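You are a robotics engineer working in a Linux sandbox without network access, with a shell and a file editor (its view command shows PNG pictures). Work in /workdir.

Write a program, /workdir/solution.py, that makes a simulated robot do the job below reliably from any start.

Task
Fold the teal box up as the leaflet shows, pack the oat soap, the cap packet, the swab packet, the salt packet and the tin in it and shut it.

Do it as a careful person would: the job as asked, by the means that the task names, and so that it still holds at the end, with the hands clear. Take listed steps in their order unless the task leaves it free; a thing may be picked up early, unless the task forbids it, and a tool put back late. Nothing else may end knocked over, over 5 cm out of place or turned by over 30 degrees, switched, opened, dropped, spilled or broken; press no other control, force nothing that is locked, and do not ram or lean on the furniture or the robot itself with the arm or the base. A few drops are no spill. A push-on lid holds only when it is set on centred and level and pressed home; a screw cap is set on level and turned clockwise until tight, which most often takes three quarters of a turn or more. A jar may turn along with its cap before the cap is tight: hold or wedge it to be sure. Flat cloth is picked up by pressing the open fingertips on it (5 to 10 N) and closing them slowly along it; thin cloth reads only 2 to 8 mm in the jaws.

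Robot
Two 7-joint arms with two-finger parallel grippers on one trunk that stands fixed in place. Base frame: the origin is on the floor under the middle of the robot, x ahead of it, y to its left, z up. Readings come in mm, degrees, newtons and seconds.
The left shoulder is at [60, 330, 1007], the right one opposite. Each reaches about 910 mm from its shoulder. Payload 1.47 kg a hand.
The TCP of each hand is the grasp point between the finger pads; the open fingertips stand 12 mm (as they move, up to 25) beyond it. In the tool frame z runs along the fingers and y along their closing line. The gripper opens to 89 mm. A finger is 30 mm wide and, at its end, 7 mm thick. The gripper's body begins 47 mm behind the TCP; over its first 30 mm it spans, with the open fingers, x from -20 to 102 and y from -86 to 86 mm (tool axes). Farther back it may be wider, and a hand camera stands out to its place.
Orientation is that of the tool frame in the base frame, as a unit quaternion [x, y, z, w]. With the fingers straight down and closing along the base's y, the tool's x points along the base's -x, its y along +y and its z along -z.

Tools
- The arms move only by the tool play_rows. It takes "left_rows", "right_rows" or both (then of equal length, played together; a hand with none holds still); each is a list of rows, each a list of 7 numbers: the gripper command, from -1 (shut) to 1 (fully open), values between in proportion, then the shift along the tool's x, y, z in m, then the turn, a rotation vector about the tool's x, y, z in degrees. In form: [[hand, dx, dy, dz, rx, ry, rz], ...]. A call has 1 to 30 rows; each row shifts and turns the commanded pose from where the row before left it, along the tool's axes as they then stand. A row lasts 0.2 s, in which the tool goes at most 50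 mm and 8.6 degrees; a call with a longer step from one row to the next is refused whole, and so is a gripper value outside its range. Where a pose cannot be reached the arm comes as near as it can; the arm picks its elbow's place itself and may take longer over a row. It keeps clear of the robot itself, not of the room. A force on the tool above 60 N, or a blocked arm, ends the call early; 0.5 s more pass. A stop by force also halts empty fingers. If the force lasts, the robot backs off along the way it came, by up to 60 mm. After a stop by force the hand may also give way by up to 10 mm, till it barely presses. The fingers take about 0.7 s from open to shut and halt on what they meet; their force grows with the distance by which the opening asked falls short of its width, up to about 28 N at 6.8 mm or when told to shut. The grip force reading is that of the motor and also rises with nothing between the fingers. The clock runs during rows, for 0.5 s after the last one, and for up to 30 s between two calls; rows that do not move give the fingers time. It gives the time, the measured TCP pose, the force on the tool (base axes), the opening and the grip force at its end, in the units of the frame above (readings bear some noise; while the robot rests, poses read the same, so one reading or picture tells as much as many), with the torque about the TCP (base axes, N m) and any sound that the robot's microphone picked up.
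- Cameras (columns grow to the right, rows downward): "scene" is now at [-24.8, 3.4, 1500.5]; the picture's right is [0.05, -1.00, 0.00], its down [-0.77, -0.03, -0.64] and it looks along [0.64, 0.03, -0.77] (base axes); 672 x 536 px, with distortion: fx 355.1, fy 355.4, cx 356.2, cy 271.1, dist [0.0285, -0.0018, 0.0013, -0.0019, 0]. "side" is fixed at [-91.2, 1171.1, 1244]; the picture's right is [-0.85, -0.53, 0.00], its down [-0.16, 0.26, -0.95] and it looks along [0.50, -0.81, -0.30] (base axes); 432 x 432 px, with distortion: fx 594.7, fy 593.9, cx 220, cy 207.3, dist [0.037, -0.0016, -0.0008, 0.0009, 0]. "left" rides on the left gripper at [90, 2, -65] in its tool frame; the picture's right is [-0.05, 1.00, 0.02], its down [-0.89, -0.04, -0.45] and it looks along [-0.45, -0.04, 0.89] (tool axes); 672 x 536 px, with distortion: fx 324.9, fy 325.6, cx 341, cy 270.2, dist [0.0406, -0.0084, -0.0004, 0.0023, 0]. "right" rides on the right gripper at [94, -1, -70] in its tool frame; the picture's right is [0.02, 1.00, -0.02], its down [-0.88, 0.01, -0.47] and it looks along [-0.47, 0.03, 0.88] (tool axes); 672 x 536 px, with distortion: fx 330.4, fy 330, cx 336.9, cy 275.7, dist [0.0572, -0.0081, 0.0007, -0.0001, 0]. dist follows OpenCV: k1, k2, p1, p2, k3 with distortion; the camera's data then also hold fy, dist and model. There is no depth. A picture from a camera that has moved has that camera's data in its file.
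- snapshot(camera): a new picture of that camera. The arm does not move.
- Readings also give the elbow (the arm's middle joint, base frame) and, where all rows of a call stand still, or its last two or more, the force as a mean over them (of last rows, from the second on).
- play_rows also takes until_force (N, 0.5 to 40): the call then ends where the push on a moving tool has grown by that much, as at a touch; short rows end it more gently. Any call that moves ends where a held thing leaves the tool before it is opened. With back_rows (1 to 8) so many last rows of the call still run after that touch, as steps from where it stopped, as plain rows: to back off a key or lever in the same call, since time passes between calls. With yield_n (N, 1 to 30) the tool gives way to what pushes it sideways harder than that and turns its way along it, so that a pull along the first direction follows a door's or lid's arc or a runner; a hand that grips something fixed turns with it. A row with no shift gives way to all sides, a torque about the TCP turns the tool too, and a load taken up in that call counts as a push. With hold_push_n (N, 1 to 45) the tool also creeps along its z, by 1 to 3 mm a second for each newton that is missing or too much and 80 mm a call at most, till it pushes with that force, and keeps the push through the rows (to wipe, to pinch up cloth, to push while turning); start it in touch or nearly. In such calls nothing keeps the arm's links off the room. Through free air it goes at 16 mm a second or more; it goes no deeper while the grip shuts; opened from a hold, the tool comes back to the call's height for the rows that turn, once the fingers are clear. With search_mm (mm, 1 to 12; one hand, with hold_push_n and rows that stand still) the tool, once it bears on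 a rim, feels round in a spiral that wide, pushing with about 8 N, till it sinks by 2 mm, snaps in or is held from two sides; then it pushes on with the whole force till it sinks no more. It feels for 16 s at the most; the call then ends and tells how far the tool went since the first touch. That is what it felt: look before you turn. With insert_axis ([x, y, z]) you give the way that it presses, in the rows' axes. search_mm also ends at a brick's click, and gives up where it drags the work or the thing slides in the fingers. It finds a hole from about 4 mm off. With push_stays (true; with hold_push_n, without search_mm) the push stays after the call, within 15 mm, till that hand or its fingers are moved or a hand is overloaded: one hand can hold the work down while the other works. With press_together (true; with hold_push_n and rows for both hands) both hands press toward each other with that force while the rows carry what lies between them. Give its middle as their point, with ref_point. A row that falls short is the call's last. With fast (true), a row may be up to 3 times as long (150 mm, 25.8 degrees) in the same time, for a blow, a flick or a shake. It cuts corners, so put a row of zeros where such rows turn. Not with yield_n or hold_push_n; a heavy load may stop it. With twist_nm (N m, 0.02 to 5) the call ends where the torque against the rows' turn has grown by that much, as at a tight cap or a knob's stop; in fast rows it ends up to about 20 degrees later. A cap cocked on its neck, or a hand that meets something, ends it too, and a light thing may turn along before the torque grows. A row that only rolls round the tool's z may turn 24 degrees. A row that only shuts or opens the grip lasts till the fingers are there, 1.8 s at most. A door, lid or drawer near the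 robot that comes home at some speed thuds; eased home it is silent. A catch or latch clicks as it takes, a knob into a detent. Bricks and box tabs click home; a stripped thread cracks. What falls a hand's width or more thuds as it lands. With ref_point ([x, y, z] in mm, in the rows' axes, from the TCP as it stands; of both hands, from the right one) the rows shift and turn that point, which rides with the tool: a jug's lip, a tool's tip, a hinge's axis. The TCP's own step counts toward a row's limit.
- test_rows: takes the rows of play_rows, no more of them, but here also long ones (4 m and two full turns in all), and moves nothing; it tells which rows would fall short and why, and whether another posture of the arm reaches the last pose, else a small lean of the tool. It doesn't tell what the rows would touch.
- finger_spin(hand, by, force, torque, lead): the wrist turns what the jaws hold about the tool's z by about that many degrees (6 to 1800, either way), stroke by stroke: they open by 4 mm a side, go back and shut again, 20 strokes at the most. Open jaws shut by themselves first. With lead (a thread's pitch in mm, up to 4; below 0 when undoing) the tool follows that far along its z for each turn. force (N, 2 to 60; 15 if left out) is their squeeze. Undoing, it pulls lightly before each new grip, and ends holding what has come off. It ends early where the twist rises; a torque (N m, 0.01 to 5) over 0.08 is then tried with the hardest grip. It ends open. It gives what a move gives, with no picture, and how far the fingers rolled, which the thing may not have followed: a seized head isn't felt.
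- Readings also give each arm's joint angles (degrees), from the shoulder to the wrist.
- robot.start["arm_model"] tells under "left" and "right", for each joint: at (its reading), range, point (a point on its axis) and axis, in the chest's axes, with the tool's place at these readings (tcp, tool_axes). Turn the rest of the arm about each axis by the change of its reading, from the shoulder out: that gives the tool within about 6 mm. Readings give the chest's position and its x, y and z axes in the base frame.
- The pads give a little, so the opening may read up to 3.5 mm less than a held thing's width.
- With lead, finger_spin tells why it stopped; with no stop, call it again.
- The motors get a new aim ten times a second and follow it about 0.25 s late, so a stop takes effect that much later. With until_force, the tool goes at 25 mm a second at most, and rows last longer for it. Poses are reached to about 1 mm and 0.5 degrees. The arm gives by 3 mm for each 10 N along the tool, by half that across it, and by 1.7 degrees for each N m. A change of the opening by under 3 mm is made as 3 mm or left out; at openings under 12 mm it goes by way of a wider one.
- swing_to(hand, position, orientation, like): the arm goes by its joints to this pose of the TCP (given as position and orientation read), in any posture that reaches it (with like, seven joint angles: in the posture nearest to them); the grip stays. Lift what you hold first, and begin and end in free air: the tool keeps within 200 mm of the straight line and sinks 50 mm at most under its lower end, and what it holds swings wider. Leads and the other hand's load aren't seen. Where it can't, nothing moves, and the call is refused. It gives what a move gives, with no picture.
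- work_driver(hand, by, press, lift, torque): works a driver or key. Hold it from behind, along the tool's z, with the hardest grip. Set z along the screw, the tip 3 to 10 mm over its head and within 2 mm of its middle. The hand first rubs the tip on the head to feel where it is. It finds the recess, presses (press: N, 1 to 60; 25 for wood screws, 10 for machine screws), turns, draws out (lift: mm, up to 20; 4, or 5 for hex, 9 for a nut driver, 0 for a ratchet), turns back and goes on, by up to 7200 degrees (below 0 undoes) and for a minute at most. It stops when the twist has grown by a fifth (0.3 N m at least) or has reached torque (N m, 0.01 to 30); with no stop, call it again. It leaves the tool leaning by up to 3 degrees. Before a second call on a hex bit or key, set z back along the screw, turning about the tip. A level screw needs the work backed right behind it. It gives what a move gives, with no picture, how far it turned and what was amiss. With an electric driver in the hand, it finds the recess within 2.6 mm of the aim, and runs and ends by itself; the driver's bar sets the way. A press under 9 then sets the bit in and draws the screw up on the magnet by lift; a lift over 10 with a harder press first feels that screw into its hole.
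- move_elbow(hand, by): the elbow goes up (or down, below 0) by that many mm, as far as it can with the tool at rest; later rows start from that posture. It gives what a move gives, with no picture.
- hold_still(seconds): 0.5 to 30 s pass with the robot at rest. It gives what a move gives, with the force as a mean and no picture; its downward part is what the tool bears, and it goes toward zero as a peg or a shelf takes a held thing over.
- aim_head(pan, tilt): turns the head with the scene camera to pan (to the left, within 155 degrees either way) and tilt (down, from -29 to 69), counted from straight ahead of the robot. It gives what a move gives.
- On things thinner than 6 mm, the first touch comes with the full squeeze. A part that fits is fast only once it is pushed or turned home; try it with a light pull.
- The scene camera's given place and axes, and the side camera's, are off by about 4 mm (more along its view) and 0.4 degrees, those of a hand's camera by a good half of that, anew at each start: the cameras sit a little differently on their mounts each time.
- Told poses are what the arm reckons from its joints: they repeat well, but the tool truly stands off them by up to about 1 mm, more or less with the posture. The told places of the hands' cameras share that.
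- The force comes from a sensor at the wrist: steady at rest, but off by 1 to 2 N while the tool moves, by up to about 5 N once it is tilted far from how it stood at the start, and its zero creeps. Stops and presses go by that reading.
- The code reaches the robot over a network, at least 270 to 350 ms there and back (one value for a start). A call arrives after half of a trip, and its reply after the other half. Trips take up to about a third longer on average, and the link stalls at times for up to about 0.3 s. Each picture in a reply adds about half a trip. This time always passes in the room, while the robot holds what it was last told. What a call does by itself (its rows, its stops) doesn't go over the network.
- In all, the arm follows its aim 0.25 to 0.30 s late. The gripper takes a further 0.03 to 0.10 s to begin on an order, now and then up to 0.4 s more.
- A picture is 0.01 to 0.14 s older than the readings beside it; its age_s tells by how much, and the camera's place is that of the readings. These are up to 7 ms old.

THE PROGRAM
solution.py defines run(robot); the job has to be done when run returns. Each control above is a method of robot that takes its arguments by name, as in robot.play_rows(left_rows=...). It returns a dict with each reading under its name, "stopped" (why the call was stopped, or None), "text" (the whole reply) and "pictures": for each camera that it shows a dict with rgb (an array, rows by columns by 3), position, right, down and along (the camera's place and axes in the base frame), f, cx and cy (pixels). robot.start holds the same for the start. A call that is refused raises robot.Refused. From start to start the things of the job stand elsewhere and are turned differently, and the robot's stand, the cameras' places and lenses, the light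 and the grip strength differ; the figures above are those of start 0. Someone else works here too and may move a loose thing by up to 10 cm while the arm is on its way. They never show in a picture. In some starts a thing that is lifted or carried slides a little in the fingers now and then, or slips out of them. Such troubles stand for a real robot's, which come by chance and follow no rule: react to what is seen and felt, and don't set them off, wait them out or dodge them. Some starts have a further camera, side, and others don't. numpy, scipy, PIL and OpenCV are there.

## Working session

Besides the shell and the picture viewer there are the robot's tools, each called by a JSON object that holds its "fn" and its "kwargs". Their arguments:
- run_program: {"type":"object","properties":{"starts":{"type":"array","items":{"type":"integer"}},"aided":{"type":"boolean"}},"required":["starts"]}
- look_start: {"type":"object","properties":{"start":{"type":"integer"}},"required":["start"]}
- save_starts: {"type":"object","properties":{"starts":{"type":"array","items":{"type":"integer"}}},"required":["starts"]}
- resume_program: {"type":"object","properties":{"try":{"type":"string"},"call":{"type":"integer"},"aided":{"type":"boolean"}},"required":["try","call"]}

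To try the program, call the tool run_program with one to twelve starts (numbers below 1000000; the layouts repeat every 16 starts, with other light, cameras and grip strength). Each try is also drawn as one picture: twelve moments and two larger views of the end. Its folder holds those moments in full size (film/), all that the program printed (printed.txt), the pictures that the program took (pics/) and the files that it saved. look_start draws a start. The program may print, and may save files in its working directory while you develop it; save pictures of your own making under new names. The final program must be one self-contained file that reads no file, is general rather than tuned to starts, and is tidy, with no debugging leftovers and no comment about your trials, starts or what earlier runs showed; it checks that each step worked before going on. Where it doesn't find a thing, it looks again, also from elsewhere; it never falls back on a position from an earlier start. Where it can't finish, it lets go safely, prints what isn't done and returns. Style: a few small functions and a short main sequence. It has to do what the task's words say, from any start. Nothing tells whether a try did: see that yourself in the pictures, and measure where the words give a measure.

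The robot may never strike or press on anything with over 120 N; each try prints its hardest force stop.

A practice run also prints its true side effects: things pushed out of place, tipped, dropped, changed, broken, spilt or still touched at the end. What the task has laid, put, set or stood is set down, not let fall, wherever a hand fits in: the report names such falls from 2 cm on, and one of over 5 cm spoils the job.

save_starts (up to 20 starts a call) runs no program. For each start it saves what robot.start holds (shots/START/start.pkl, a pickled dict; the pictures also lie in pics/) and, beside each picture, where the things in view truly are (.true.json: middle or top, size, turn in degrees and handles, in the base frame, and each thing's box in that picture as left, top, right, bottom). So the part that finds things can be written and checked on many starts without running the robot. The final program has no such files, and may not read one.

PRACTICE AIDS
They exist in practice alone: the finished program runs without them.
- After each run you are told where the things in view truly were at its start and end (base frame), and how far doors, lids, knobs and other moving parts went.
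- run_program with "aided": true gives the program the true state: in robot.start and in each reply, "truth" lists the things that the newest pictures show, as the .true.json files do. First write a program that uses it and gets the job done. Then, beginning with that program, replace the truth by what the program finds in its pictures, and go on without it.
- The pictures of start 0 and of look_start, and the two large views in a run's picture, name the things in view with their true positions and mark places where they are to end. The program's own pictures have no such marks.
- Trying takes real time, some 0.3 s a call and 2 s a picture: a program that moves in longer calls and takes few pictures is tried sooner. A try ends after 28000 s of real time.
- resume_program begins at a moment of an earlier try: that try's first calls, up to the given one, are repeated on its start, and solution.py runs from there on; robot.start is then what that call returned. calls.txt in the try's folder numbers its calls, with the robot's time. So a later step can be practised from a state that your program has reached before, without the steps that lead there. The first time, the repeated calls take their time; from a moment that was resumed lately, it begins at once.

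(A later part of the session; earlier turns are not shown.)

{"fn": "run_program", "kwargs": {"starts": [0,3,6,7,10,14], "aided": true}}

```text
start 0: the program ran to its end; ended at 627 s after 291 calls; force stops 0; side effects: guest box is still touched; picture: runs/063_start0/film.png
truly, at the start (base frame, mm): teal box middle [584.0, 24.0, 744.0], turned 27.0 degrees; oat soap middle [700.0, 462.0, 752.0], turned 68.0 degrees; teal box inside top [583.0, 25.0, 745.0], turned 27.0 degrees; cap packet middle [617.0, -381.0, 752.0], turned -132.0 degrees; swab packet middle [457.0, 432.0, 752.0], turned 65.0 degrees; salt packet middle [766.0, -243.0, 753.0], turned 56.0 degrees; tin middle [596.0, -233.0, 752.0], turned 86.0 degrees; teal box left lid wing middle [389.0, 181.0, 744.0], turned to 0.0 degrees (shut 90.0, open 0.0); teal box lid middle [481.0, 224.0, 744.0], turned to 0.0 degrees (shut 90.0, open 0.0); teal box left back ear middle [434.0, 75.0, 744.0], turned to 0.0 degrees (shut 90.0, open 0.0); teal box lid flap middle [432.0, 319.0, 744.0], turned to 0.0 degrees (shut 90.0, open 0.0); teal box back wall middle [531.0, 126.0, 744.0], turned to -0.0 degrees (shut 90.0, open 0.0); teal box right lid wing middle [569.0, 274.0, 744.0], turned to 0.0 degrees (shut 90.0, open 0.0); teal box right back ear middle [630.0, 176.0, 744.0], turned to 0.0 degrees (shut 90.0, open 0.0); teal box left side middle [485.0, -26.0, 744.0], turned to -0.0 degrees (shut 90.0, open 0.0); teal box right side middle [682.0, 75.0, 744.0], turned to -0.0 degrees (shut 90.0, open 0.0)
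truly, at the end (base frame, mm): teal box middle [447.0, -120.0, 744.0], turned -2.0 degrees; oat soap middle [700.0, 462.0, 752.0], turned 68.0 degrees; teal box inside top [447.0, -119.0, 745.0], turned -2.0 degrees; cap packet middle [583.0, -447.0, 752.0], turned -132.0 degrees; swab packet middle [452.0, 456.0, 752.0], turned 66.0 degrees; salt packet middle [766.0, -243.0, 753.0], turned 56.0 degrees; tin middle [452.0, -443.0, 752.0], turned 86.0 degrees; teal box left back ear middle [395.0, -34.0, 770.0], turned to 90.4 degrees (shut 90.0, open 0.0); teal box back wall middle [451.0, -6.0, 744.0], turned to 0.0 degrees (shut 90.0, open 0.0); teal box right back ear middle [505.0, -36.0, 771.0], turned to 87.3 degrees (shut 90.0, open 0.0); teal box left side middle [364.0, -118.0, 771.0], turned to 90.4 degrees (shut 90.0, open 0.0); teal box right side middle [531.0, -123.0, 771.0], turned to 89.2 degrees (shut 90.0, open 0.0); teal box inner wall middle [444.0, -220.0, 803.0], turned to 49.5 degrees (shut 90.0, open 0.0); teal box left front ear middle [391.0, -203.0, 770.0], turned to 91.1 degrees (shut 90.0, open 0.0); teal box right front ear middle [499.0, -208.0, 771.0], turned to 87.0 degrees (shut 90.0, open 0.0); teal box wall top middle [444.0, -243.0, 786.0], turned to 49.2 degrees (shut 90.0, open 0.0)
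truly, parts that move: teal box left lid wing turns from 90 (shut) to 0 (open) degrees: 0 at the start, 0 to 0 on the way, 0 at the end; teal box lid turns from 90 (shut) to 0 (open) degrees: 0 at the start, 0 to 0.3 on the way, -0 at the end; teal box left back ear turns from 90 (shut) to 0 (open) degrees: 0 at the start, -48.4 to 157.9 on the way, 90.4 at the end; teal box lid flap turns from 90 (shut) to 0 (open) degrees: 0 at the start, 0 to 0 on the way, 0 at the end; teal box back wall turns from 90 (shut) to 0 (open) degrees: -0 at the start, -0.4 to -0 on the way, 0 at the end; teal box right lid wing turns from 90 (shut) to 0 (open) degrees: 0 at the start, 0 to 0.1 on the way, 0.1 at the end; teal box right back ear turns from 90 (shut) to 0 (open) degrees: 0 at the start, -36.8 to 152.7 on the way, 87.3 at the end; teal box left side turns from 90 (shut) to 0 (open) degrees: -0 at the start, -0 to 154.8 on the way, 90.4 at the end

start 3: the program ran to its end; ended at 454 s after 206 calls; force stops 0; side effects: guest box is still touched; guest box left side is still touched; picture: runs/063_start3/film.png
truly, at the start (base frame, mm): teal box middle [446.0, -73.0, 750.0], turned -21.0 degrees; oat soap middle [381.0, -348.0, 759.0], turned 174.0 degrees; teal box inside top [447.0, -72.0, 751.0], turned -21.0 degrees; cap packet middle [494.0, 341.0, 758.0], turned -98.0 degrees; swab packet middle [567.0, -319.0, 759.0], turned 68.0 degrees; salt packet middle [652.0, 328.0, 759.0], turned -27.0 degrees; tin middle [627.0, -388.0, 758.0], turned -40.0 degrees; teal box right front ear middle [509.0, -219.0, 750.0], turned to -0.0 degrees (shut 90.0, open 0.0); teal box inner wall middle [385.0, -234.0, 750.0], turned to -0.0 degrees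 (shut 90.0, open 0.0); teal box wall top middle [395.0, -207.0, 750.0], turned to -0.0 degrees (shut 90.0, open 0.0); teal box front wall middle [406.0, -180.0, 750.0], turned to -0.0 degrees (shut 90.0, open 0.0); teal box right side middle [550.0, -113.0, 750.0], turned to -0.0 degrees (shut 90.0, open 0.0); teal box left lid wing middle [433.0, 176.0, 750.0], turned to 0.0 degrees (shut 90.0, open 0.0); teal box left front ear middle [303.0, -140.0, 750.0], turned to -0.0 degrees (shut 90.0, open 0.0); teal box lid middle [527.0, 137.0, 750.0], turned to 0.0 degrees (shut 90.0, open 0.0); teal box left back ear middle [384.0, 72.0, 750.0], turned to 0.0 degrees (shut 90.0, open 0.0)
truly, at the end (base frame, mm): teal box middle [396.0, -122.0, 750.0], turned 3.0 degrees; oat soap middle [503.0, -577.0, 759.0], turned 174.0 degrees; teal box inside top [395.0, -120.0, 751.0], turned 3.0 degrees; cap packet middle [512.0, 373.0, 758.0], turned -99.0 degrees; swab packet middle [428.0, -473.0, 759.0], turned 69.0 degrees; salt packet middle [652.0, 328.0, 759.0], turned -27.0 degrees; tin middle [556.0, -446.0, 758.0], turned -40.0 degrees; teal box left side middle [310.0, -126.0, 777.0], turned to 85.2 degrees (shut 90.0, open 0.0); teal box left back ear middle [293.0, -16.0, 776.0], turned to -23.3 degrees (shut 90.0, open 0.0); teal box back wall middle [390.0, -7.0, 750.0], turned to 0.0 degrees (shut 90.0, open 0.0); teal box left front ear middle [344.0, -210.0, 780.0], turned to 87.5 degrees (shut 90.0, open 0.0); teal box right side middle [484.0, -117.0, 777.0], turned to 79.2 degrees (shut 90.0, open 0.0); teal box right back ear middle [485.0, -4.0, 775.0], turned to -14.0 degrees (shut 90.0, open 0.0); teal box right front ear middle [460.0, -205.0,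 782.0], turned to 85.6 degrees (shut 90.0, open 0.0); teal box front wall middle [401.0, -236.0, 750.0], turned to -0.0 degrees (shut 90.0, open 0.0); teal box lid middle [384.0, 103.0, 750.0], turned to -0.0 degrees (shut 90.0, open 0.0)
truly, parts that move: teal box right front ear turns from 90 (shut) to 0 (open) degrees: -0 at the start, -31.9 to 150 on the way, 85.6 at the end; teal box inner wall turns from 90 (shut) to 0 (open) degrees: -0 at the start, -0 to -0 on the way, -0 at the end; teal box wall top turns from 90 (shut) to 0 (open) degrees: -0 at the start, -0 to -0 on the way, -0 at the end; teal box front wall turns from 90 (shut) to 0 (open) degrees: -0 at the start, -0 to 0.2 on the way, -0 at the end; teal box right side turns from 90 (shut) to 0 (open) degrees: -0 at the start, -0 to 151.2 on the way, 79.2 at the end; teal box left lid wing turns from 90 (shut) to 0 (open) degrees: 0 at the start, 0 to 0 on the way, 0 at the end; teal box left front ear turns from 90 (shut) to 0 (open) degrees: -0 at the start, -48.1 to 153 on the way, 87.5 at the end; teal box lid turns from 90 (shut) to 0 (open) degrees: 0 at the start, 0 to 0.3 on the way, -0 at the end

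start 6: the program ran to its end; ended at 266 s after 123 calls; force stops 0; side effects: guest box is still touched; picture: runs/063_start6/film.png
truly, at the start (base frame, mm): teal box middle [436.0, 95.0, 739.0], turned 148.0 degrees; oat soap middle [443.0, 344.0, 748.0], turned 109.0 degrees; teal box inside top [435.0, 94.0, 740.0], turned 148.0 degrees; cap packet middle [556.0, 359.0, 747.0], turned -136.0 degrees; swab packet middle [576.0, -490.0, 747.0], turned 170.0 degrees; salt packet middle [702.0, -255.0, 748.0], turned 19.0 degrees; tin middle [408.0, -312.0, 748.0], turned 176.0 degrees; teal box right front ear middle [402.0, 250.0, 739.0], turned to -0.0 degrees (shut 90.0, open 0.0); teal box front wall middle [496.0, 192.0, 739.0], turned to -0.0 degrees (shut 90.0, open 0.0); teal box right side middle [342.0, 153.0, 739.0], turned to -0.0 degrees (shut 90.0, open 0.0); teal box wall top middle [511.0, 217.0, 739.0], turned to -0.0 degrees (shut 90.0, open 0.0); teal box left lid wing middle [402.0, -153.0, 739.0], turned to 0.0 degrees (shut 90.0, open 0.0); teal box inner wall middle [527.0, 242.0, 739.0], turned to -0.0 degrees (shut 90.0, open 0.0); teal box left back ear middle [470.0, -59.0, 739.0], turned to 0.0 degrees (shut 90.0, open 0.0); teal box left front ear middle [590.0, 134.0, 739.0], turned to -0.0 degrees (shut 90.0, open 0.0); teal box lid middle [318.0, -96.0, 739.0], turned to -0.0 degrees (shut 90.0, open 0.0)
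truly, at the end (base frame, mm): teal box middle [438.0, 95.0, 739.0], turned 148.0 degrees; oat soap middle [414.0, 449.0, 748.0], turned 108.0 degrees; teal box inside top [437.0, 94.0, 740.0], turned 148.0 degrees; cap packet middle [548.0, 449.0, 747.0], turned -135.0 degrees; swab packet middle [576.0, -490.0, 747.0], turned 170.0 degrees; salt packet middle [702.0, -255.0, 748.0], turned 19.0 degrees; tin middle [405.0, -370.0, 748.0], turned 177.0 degrees; teal box back wall middle [377.0, -2.0, 739.0], turned to 0.0 degrees (shut 90.0, open 0.0); teal box left back ear middle [471.0, -60.0, 739.0], turned to 0.1 degrees (shut 90.0, open 0.0); teal box left side middle [532.0, 36.0, 739.0], turned to 0.0 degrees (shut 90.0, open 0.0); teal box right back ear middle [284.0, 57.0, 741.0], turned to 0.0 degrees (shut 90.0, open 0.0); teal box right side middle [344.0, 153.0, 741.0], turned to 4.2 degrees (shut 90.0, open 0.0); teal box lid middle [319.0, -96.0, 739.0], turned to -0.0 degrees (shut 90.0, open 0.0); teal box front wall middle [498.0, 191.0, 739.0], turned to 0.0 degrees (shut 90.0, open 0.0); teal box left lid wing middle [403.0, -153.0, 739.0], turned to 0.0 degrees (shut 90.0, open 0.0); teal box left front ear middle [592.0, 133.0, 739.0], turned to 0.0 degrees (shut 90.0, open 0.0)
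truly, parts that move: teal box right front ear turns from 90 (shut) to 0 (open) degrees: -0 at the start, -0 to -0 on the way, 0 at the end; teal box front wall turns from 90 (shut) to 0 (open) degrees: -0 at the start, -0 to -0 on the way, 0 at the end; teal box right side turns from 90 (shut) to 0 (open) degrees: -0 at the start, -0 to 4.2 on the way, 4.2 at the end; teal box wall top turns from 90 (shut) to 0 (open) degrees: -0 at the start, -0 to -0 on the way, -0 at the end; teal box left lid wing turns from 90 (shut) to 0 (open) degrees: 0 at the start, 0 to 0 on the way, 0 at the end; teal box inner wall turns from 90 (shut) to 0 (open) degrees: -0 at the start, -0 to -0 on the way, -0 at the end; teal box left back ear turns from 90 (shut) to 0 (open) degrees: 0 at the start, 0 to 0.1 on the way, 0.1 at the end; teal box left front ear turns from 90 (shut) to 0 (open) degrees: -0 at the start, -0 to -0 on the way, 0 at the end

start 7: the program ran to its end; ended at 339 s after 159 calls; force stops 0; side effects: guest box is still touched; picture: runs/063_start7/film.png
truly, at the start (base frame, mm): teal box middle [589.0, 94.0, 738.0], turned -5.0 degrees; oat soap middle [426.0, 431.0, 747.0], turned 139.0 degrees; teal box inside top [589.0, 95.0, 739.0], turned -5.0 degrees; cap packet middle [753.0, 486.0, 746.0], turned 140.0 degrees; swab packet middle [857.0, -94.0, 745.0], turned 34.0 degrees; salt packet middle [691.0, -251.0, 747.0], turned -17.0 degrees; tin middle [517.0, -165.0, 747.0], turned -168.0 degrees; teal box left front ear middle [469.0, -11.0, 738.0], turned to -0.0 degrees (shut 90.0, open 0.0); teal box inner wall middle [574.0, -78.0, 738.0], turned to -0.0 degrees (shut 90.0, open 0.0); teal box wall top middle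 [577.0, -49.0, 738.0], turned to -0.0 degrees (shut 90.0, open 0.0); teal box front wall middle [579.0, -20.0, 738.0], turned to -0.0 degrees (shut 90.0, open 0.0); teal box left side middle [478.0, 103.0, 738.0], turned to -0.0 degrees (shut 90.0, open 0.0); teal box left back ear middle [488.0, 216.0, 738.0], turned to 0.0 degrees (shut 90.0, open 0.0); teal box left lid wing middle [506.0, 330.0, 738.0], turned to 0.0 degrees (shut 90.0, open 0.0); teal box right front ear middle [689.0, -29.0, 738.0], turned to -0.0 degrees (shut 90.0, open 0.0); teal box back wall middle [598.0, 208.0, 738.0], turned to -0.0 degrees (shut 90.0, open 0.0)
truly, at the end (base frame, mm): teal box middle [591.0, 94.0, 738.0], turned -4.0 degrees; oat soap middle [400.0, 502.0, 747.0], turned 138.0 degrees; teal box inside top [592.0, 95.0, 739.0], turned -4.0 degrees; cap packet middle [576.0, 547.0, 746.0], turned 138.0 degrees; swab packet middle [857.0, -94.0, 745.0], turned 34.0 degrees; salt packet middle [495.0, -498.0, 747.0], turned -18.0 degrees; tin middle [610.0, -435.0, 747.0], turned -169.0 degrees; teal box back wall middle [599.0, 208.0, 738.0], turned to 0.0 degrees (shut 90.0, open 0.0); teal box right side middle [702.0, 87.0, 738.0], turned to 0.0 degrees (shut 90.0, open 0.0); teal box right back ear middle [709.0, 200.0, 738.0], turned to 0.0 degrees (shut 90.0, open 0.0); teal box left side middle [481.0, 101.0, 741.0], turned to 7.7 degrees (shut 90.0, open 0.0); teal box left back ear middle [489.0, 214.0, 741.0], turned to 0.0 degrees (shut 90.0, open 0.0); teal box front wall middle [584.0, -20.0, 738.0], turned to 0.0 degrees (shut 90.0, open 0.0); teal box lid middle [605.0, 318.0, 738.0], turned to -0.0 degrees (shut 90.0, open 0.0); teal box right front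 ear middle [694.0, -27.0, 738.0], turned to 0.0 degrees (shut 90.0, open 0.0); teal box right lid wing middle [707.0, 315.0, 738.0], turned to 0.0 degrees (shut 90.0, open 0.0)
truly, parts that move: teal box left front ear turns from 90 (shut) to 0 (open) degrees: -0 at the start, -0 to -0 on the way, 0 at the end; teal box inner wall turns from 90 (shut) to 0 (open) degrees: -0 at the start, -0 to -0 on the way, -0 at the end; teal box wall top turns from 90 (shut) to 0 (open) degrees: -0 at the start, -0 to -0 on the way, -0 at the end; teal box front wall turns from 90 (shut) to 0 (open) degrees: -0 at the start, -0 to -0 on the way, 0 at the end; teal box left side turns from 90 (shut) to 0 (open) degrees: -0 at the start, -0 to 7.7 on the way, 7.7 at the end; teal box left back ear turns from 90 (shut) to 0 (open) degrees: 0 at the start, 0 to 0 on the way, 0 at the end; teal box left lid wing turns from 90 (shut) to 0 (open) degrees: 0 at the start, 0 to 0 on the way, 0 at the end; teal box right front ear turns from 90 (shut) to 0 (open) degrees: -0 at the start, -0 to -0 on the way, 0 at the end

start 10: the program ran to its end; ended at 540 s after 240 calls; force stops 0; side effects: guest box is still touched; picture: runs/063_start10/film.png
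truly, at the start (base frame, mm): teal box middle [622.0, -184.0, 745.0], turned 43.0 degrees; oat soap middle [494.0, -431.0, 754.0], turned 0.0 degrees; teal box inside top [621.0, -183.0, 746.0], turned 43.0 degrees; cap packet middle [523.0, -523.0, 753.0], turned -98.0 degrees; swab packet middle [717.0, 244.0, 753.0], turned -178.0 degrees; salt packet middle [700.0, -445.0, 754.0], turned 11.0 degrees; tin middle [617.0, 216.0, 754.0], turned 167.0 degrees; teal box right lid wing middle [541.0, 53.0, 745.0], turned to 0.0 degrees (shut 90.0, open 0.0); teal box left side middle [541.0, -259.0, 745.0], turned to -0.0 degrees (shut 90.0, open 0.0); teal box lid middle [469.0, -19.0, 745.0], turned to -0.0 degrees (shut 90.0, open 0.0); teal box left back ear middle [464.0, -175.0, 745.0], turned to 0.0 degrees (shut 90.0, open 0.0); teal box lid flap middle [397.0, 59.0, 745.0], turned to -0.0 degrees (shut 90.0, open 0.0); teal box right back ear middle [626.0, -26.0, 745.0], turned to 0.0 degrees (shut 90.0, open 0.0); teal box back wall middle [544.0, -100.0, 745.0], turned to -0.0 degrees (shut 90.0, open 0.0); teal box left front ear middle [619.0, -342.0, 745.0], turned to -0.0 degrees (shut 90.0, open 0.0); teal box left lid wing middle [392.0, -85.0, 745.0], turned to 0.0 degrees (shut 90.0, open 0.0)
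truly, at the end (base frame, mm): teal box middle [552.0, -122.0, 745.0], turned -7.0 degrees; oat soap middle [636.0, -590.0, 754.0], turned 0.0 degrees; teal box inside top [552.0, -120.0, 746.0], turned -7.0 degrees; cap packet middle [523.0, -523.0, 753.0], turned -98.0 degrees; swab packet middle [743.0, 427.0, 753.0], turned -180.0 degrees; salt packet middle [531.0, -657.0, 754.0], turned 9.0 degrees; tin middle [633.0, 348.0, 754.0], turned 167.0 degrees; teal box left front ear middle [486.0, -199.0, 774.0], turned to 90.6 degrees (shut 90.0, open 0.0); teal box front wall middle [538.0, -235.0, 745.0], turned to 0.0 degrees (shut 90.0, open 0.0); teal box right front ear middle [602.0, -217.0, 778.0], turned to 82.7 degrees (shut 90.0, open 0.0); teal box left side middle [467.0, -111.0, 772.0], turned to 86.3 degrees (shut 90.0, open 0.0); teal box right side middle [640.0, -132.0, 772.0], turned to 77.2 degrees (shut 90.0, open 0.0); teal box wall top middle [534.0, -264.0, 745.0], turned to -0.0 degrees (shut 90.0, open 0.0); teal box left back ear middle [505.0, -33.0, 774.0], turned to 95.1 degrees (shut 90.0, open 0.0); teal box inner wall middle [531.0, -293.0, 745.0], turned to -0.0 degrees (shut 90.0, open 0.0); teal box back wall middle [565.0, -8.0, 745.0], turned to 0.0 degrees (shut 90.0, open 0.0)
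truly, parts that move: teal box right lid wing turns from 90 (shut) to 0 (open) degrees: 0 at the start, 0 to 0.1 on the way, 0.1 at the end; teal box left side turns from 90 (shut) to 0 (open) degrees: -0 at the start, -0 to 153.4 on the way, 86.3 at the end; teal box lid turns from 90 (shut) to 0 (open) degrees: -0 at the start, -0 to -0 on the way, -0 at the end; teal box left back ear turns from 90 (shut) to 0 (open) degrees: 0 at the start, -42.1 to 165.6 on the way, 95.1 at the end; teal box lid flap turns from 90 (shut) to 0 (open) degrees: -0 at the start, -0 to -0 on the way, 0 at the end; teal box right back ear turns from 90 (shut) to 0 (open) degrees: 0 at the start, -33 to 0.2 on the way, -14.5 at the end; teal box back wall turns from 90 (shut) to 0 (open) degrees: -0 at the start, -0 to 0.1 on the way, 0 at the end; teal box left front ear turns from 90 (shut) to 0 (open) degrees: -0 at the start, -42.2 to 158.6 on the way, 90.6 at the end

start 14: the program ran to its end; ended at 651 s after 289 calls; force stops 0; side effects: guest box is still touched; picture: runs/063_start14/film.png
truly, at the start (base frame, mm): teal box middle [544.0, -126.0, 739.0], turned 3.0 degrees; oat soap middle [416.0, -421.0, 748.0], turned 135.0 degrees; teal box inside top [544.0, -125.0, 740.0], turned 3.0 degrees; cap packet middle [542.0, -418.0, 747.0], turned 0.0 degrees; swab packet middle [804.0, 201.0, 748.0], turned -177.0 degrees; salt packet middle [411.0, 268.0, 748.0], turned 91.0 degrees; tin middle [647.0, -289.0, 749.0], turned -101.0 degrees; teal box lid middle [534.0, 98.0, 739.0], turned to -0.0 degrees (shut 90.0, open 0.0); teal box left lid wing middle [432.0, 97.0, 739.0], turned to 0.0 degrees (shut 90.0, open 0.0); teal box back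 wall middle [539.0, -12.0, 739.0], turned to -0.0 degrees (shut 90.0, open 0.0); teal box left back ear middle [429.0, -18.0, 739.0], turned to 0.0 degrees (shut 90.0, open 0.0); teal box lid flap middle [529.0, 204.0, 739.0], turned to 0.0 degrees (shut 90.0, open 0.0); teal box right lid wing middle [635.0, 107.0, 739.0], turned to 0.0 degrees (shut 90.0, open 0.0); teal box inner wall middle [552.0, -299.0, 739.0], turned to 0.0 degrees (shut 90.0, open 0.0); teal box right back ear middle [649.0, -8.0, 739.0], turned to 0.0 degrees (shut 90.0, open 0.0); teal box left front ear middle [439.0, -245.0, 739.0], turned to -0.0 degrees (shut 90.0, open 0.0)
truly, at the end (base frame, mm): teal box middle [405.0, -118.0, 739.0], turned -6.0 degrees; oat soap middle [416.0, -421.0, 748.0], turned 135.0 degrees; teal box inside top [405.0, -117.0, 740.0], turned -6.0 degrees; cap packet middle [504.0, -533.0, 747.0], turned 0.0 degrees; swab packet middle [804.0, 201.0, 748.0], turned -177.0 degrees; salt packet middle [417.0, 361.0, 748.0], turned 91.0 degrees; tin middle [369.0, -559.0, 748.0], turned -102.0 degrees; teal box left back ear middle [360.0, -28.0, 766.0], turned to 89.3 degrees (shut 90.0, open 0.0); teal box right back ear middle [469.0, -40.0, 766.0], turned to 89.3 degrees (shut 90.0, open 0.0); teal box back wall middle [417.0, -5.0, 739.0], turned to 0.0 degrees (shut 90.0, open 0.0); teal box left side middle [322.0, -110.0, 766.0], turned to 90.1 degrees (shut 90.0, open 0.0); teal box right side middle [488.0, -127.0, 766.0], turned to 89.7 degrees (shut 90.0, open 0.0); teal box inner wall middle [394.0, -220.0, 799.0], turned to 62.3 degrees (shut 90.0, open 0.0); teal box left front ear middle [342.0, -196.0, 766.0], turned to 91.7 degrees (shut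 90.0, open 0.0); teal box right front ear middle [450.0, -210.0, 766.0], turned to 87.5 degrees (shut 90.0, open 0.0); teal box wall top middle [392.0, -242.0, 781.0], turned to 36.3 degrees (shut 90.0, open 0.0)
truly, parts that move: teal box lid turns from 90 (shut) to 0 (open) degrees: -0 at the start, -0 to 0.1 on the way, -0 at the end; teal box left lid wing turns from 90 (shut) to 0 (open) degrees: 0 at the start, 0 to 0 on the way, 0 at the end; teal box back wall turns from 90 (shut) to 0 (open) degrees: -0 at the start, -0.1 to -0 on the way, 0 at the end; teal box left back ear turns from 90 (shut) to 0 (open) degrees: 0 at the start, -44.6 to 155.9 on the way, 89.3 at the end; teal box lid flap turns from 90 (shut) to 0 (open) degrees: 0 at the start, 0 to 0 on the way, 0 at the end; teal box right lid wing turns from 90 (shut) to 0 (open) degrees: 0 at the start, 0 to 0.1 on the way, 0 at the end; teal box inner wall turns from 90 (shut) to 0 (open) degrees: 0 at the start, 0 to 114.1 on the way, 62.3 at the end; teal box right back ear turns from 90 (shut) to 0 (open) degrees: 0 at the start, -40.3 to 156 on the way, 89.3 at the end
```

```bash
cd /workdir && wc -l src/*.py dev/shim.py && grep -E '!!|Trouble:|Error' runs/063_start*/log.txt
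```

```text
  224 src/1_core.py
  146 src/2_vision.py
  166 src/3_box.py
   93 src/4_table.py
  249 src/5_fold.py
  191 src/6_pack.py
   53 src/7_main.py
   51 dev/shim.py
 1173 total
runs/063_start0/log.txt:<run_path>.Trouble: the front wall sprang back too far
runs/063_start10/log.txt:<run_path>.Trouble: the near back ear sprang back too far
runs/063_start14/log.txt:<run_path>.Trouble: the front wall sprang back too far
runs/063_start3/log.txt:<run_path>.Trouble: the far front ear sprang back too far
runs/063_start6/log.txt:<run_path>.Trouble: the near side sprang back too far
runs/063_start7/log.txt:[87 t191]   !! ['shift_thing', 'carry'] stopped in row 7 (left hand): the held thing left the tool; the commanded pose is now the measured one
runs/063_start7/log.txt:<run_path>.Trouble: the near side sprang back too far
```

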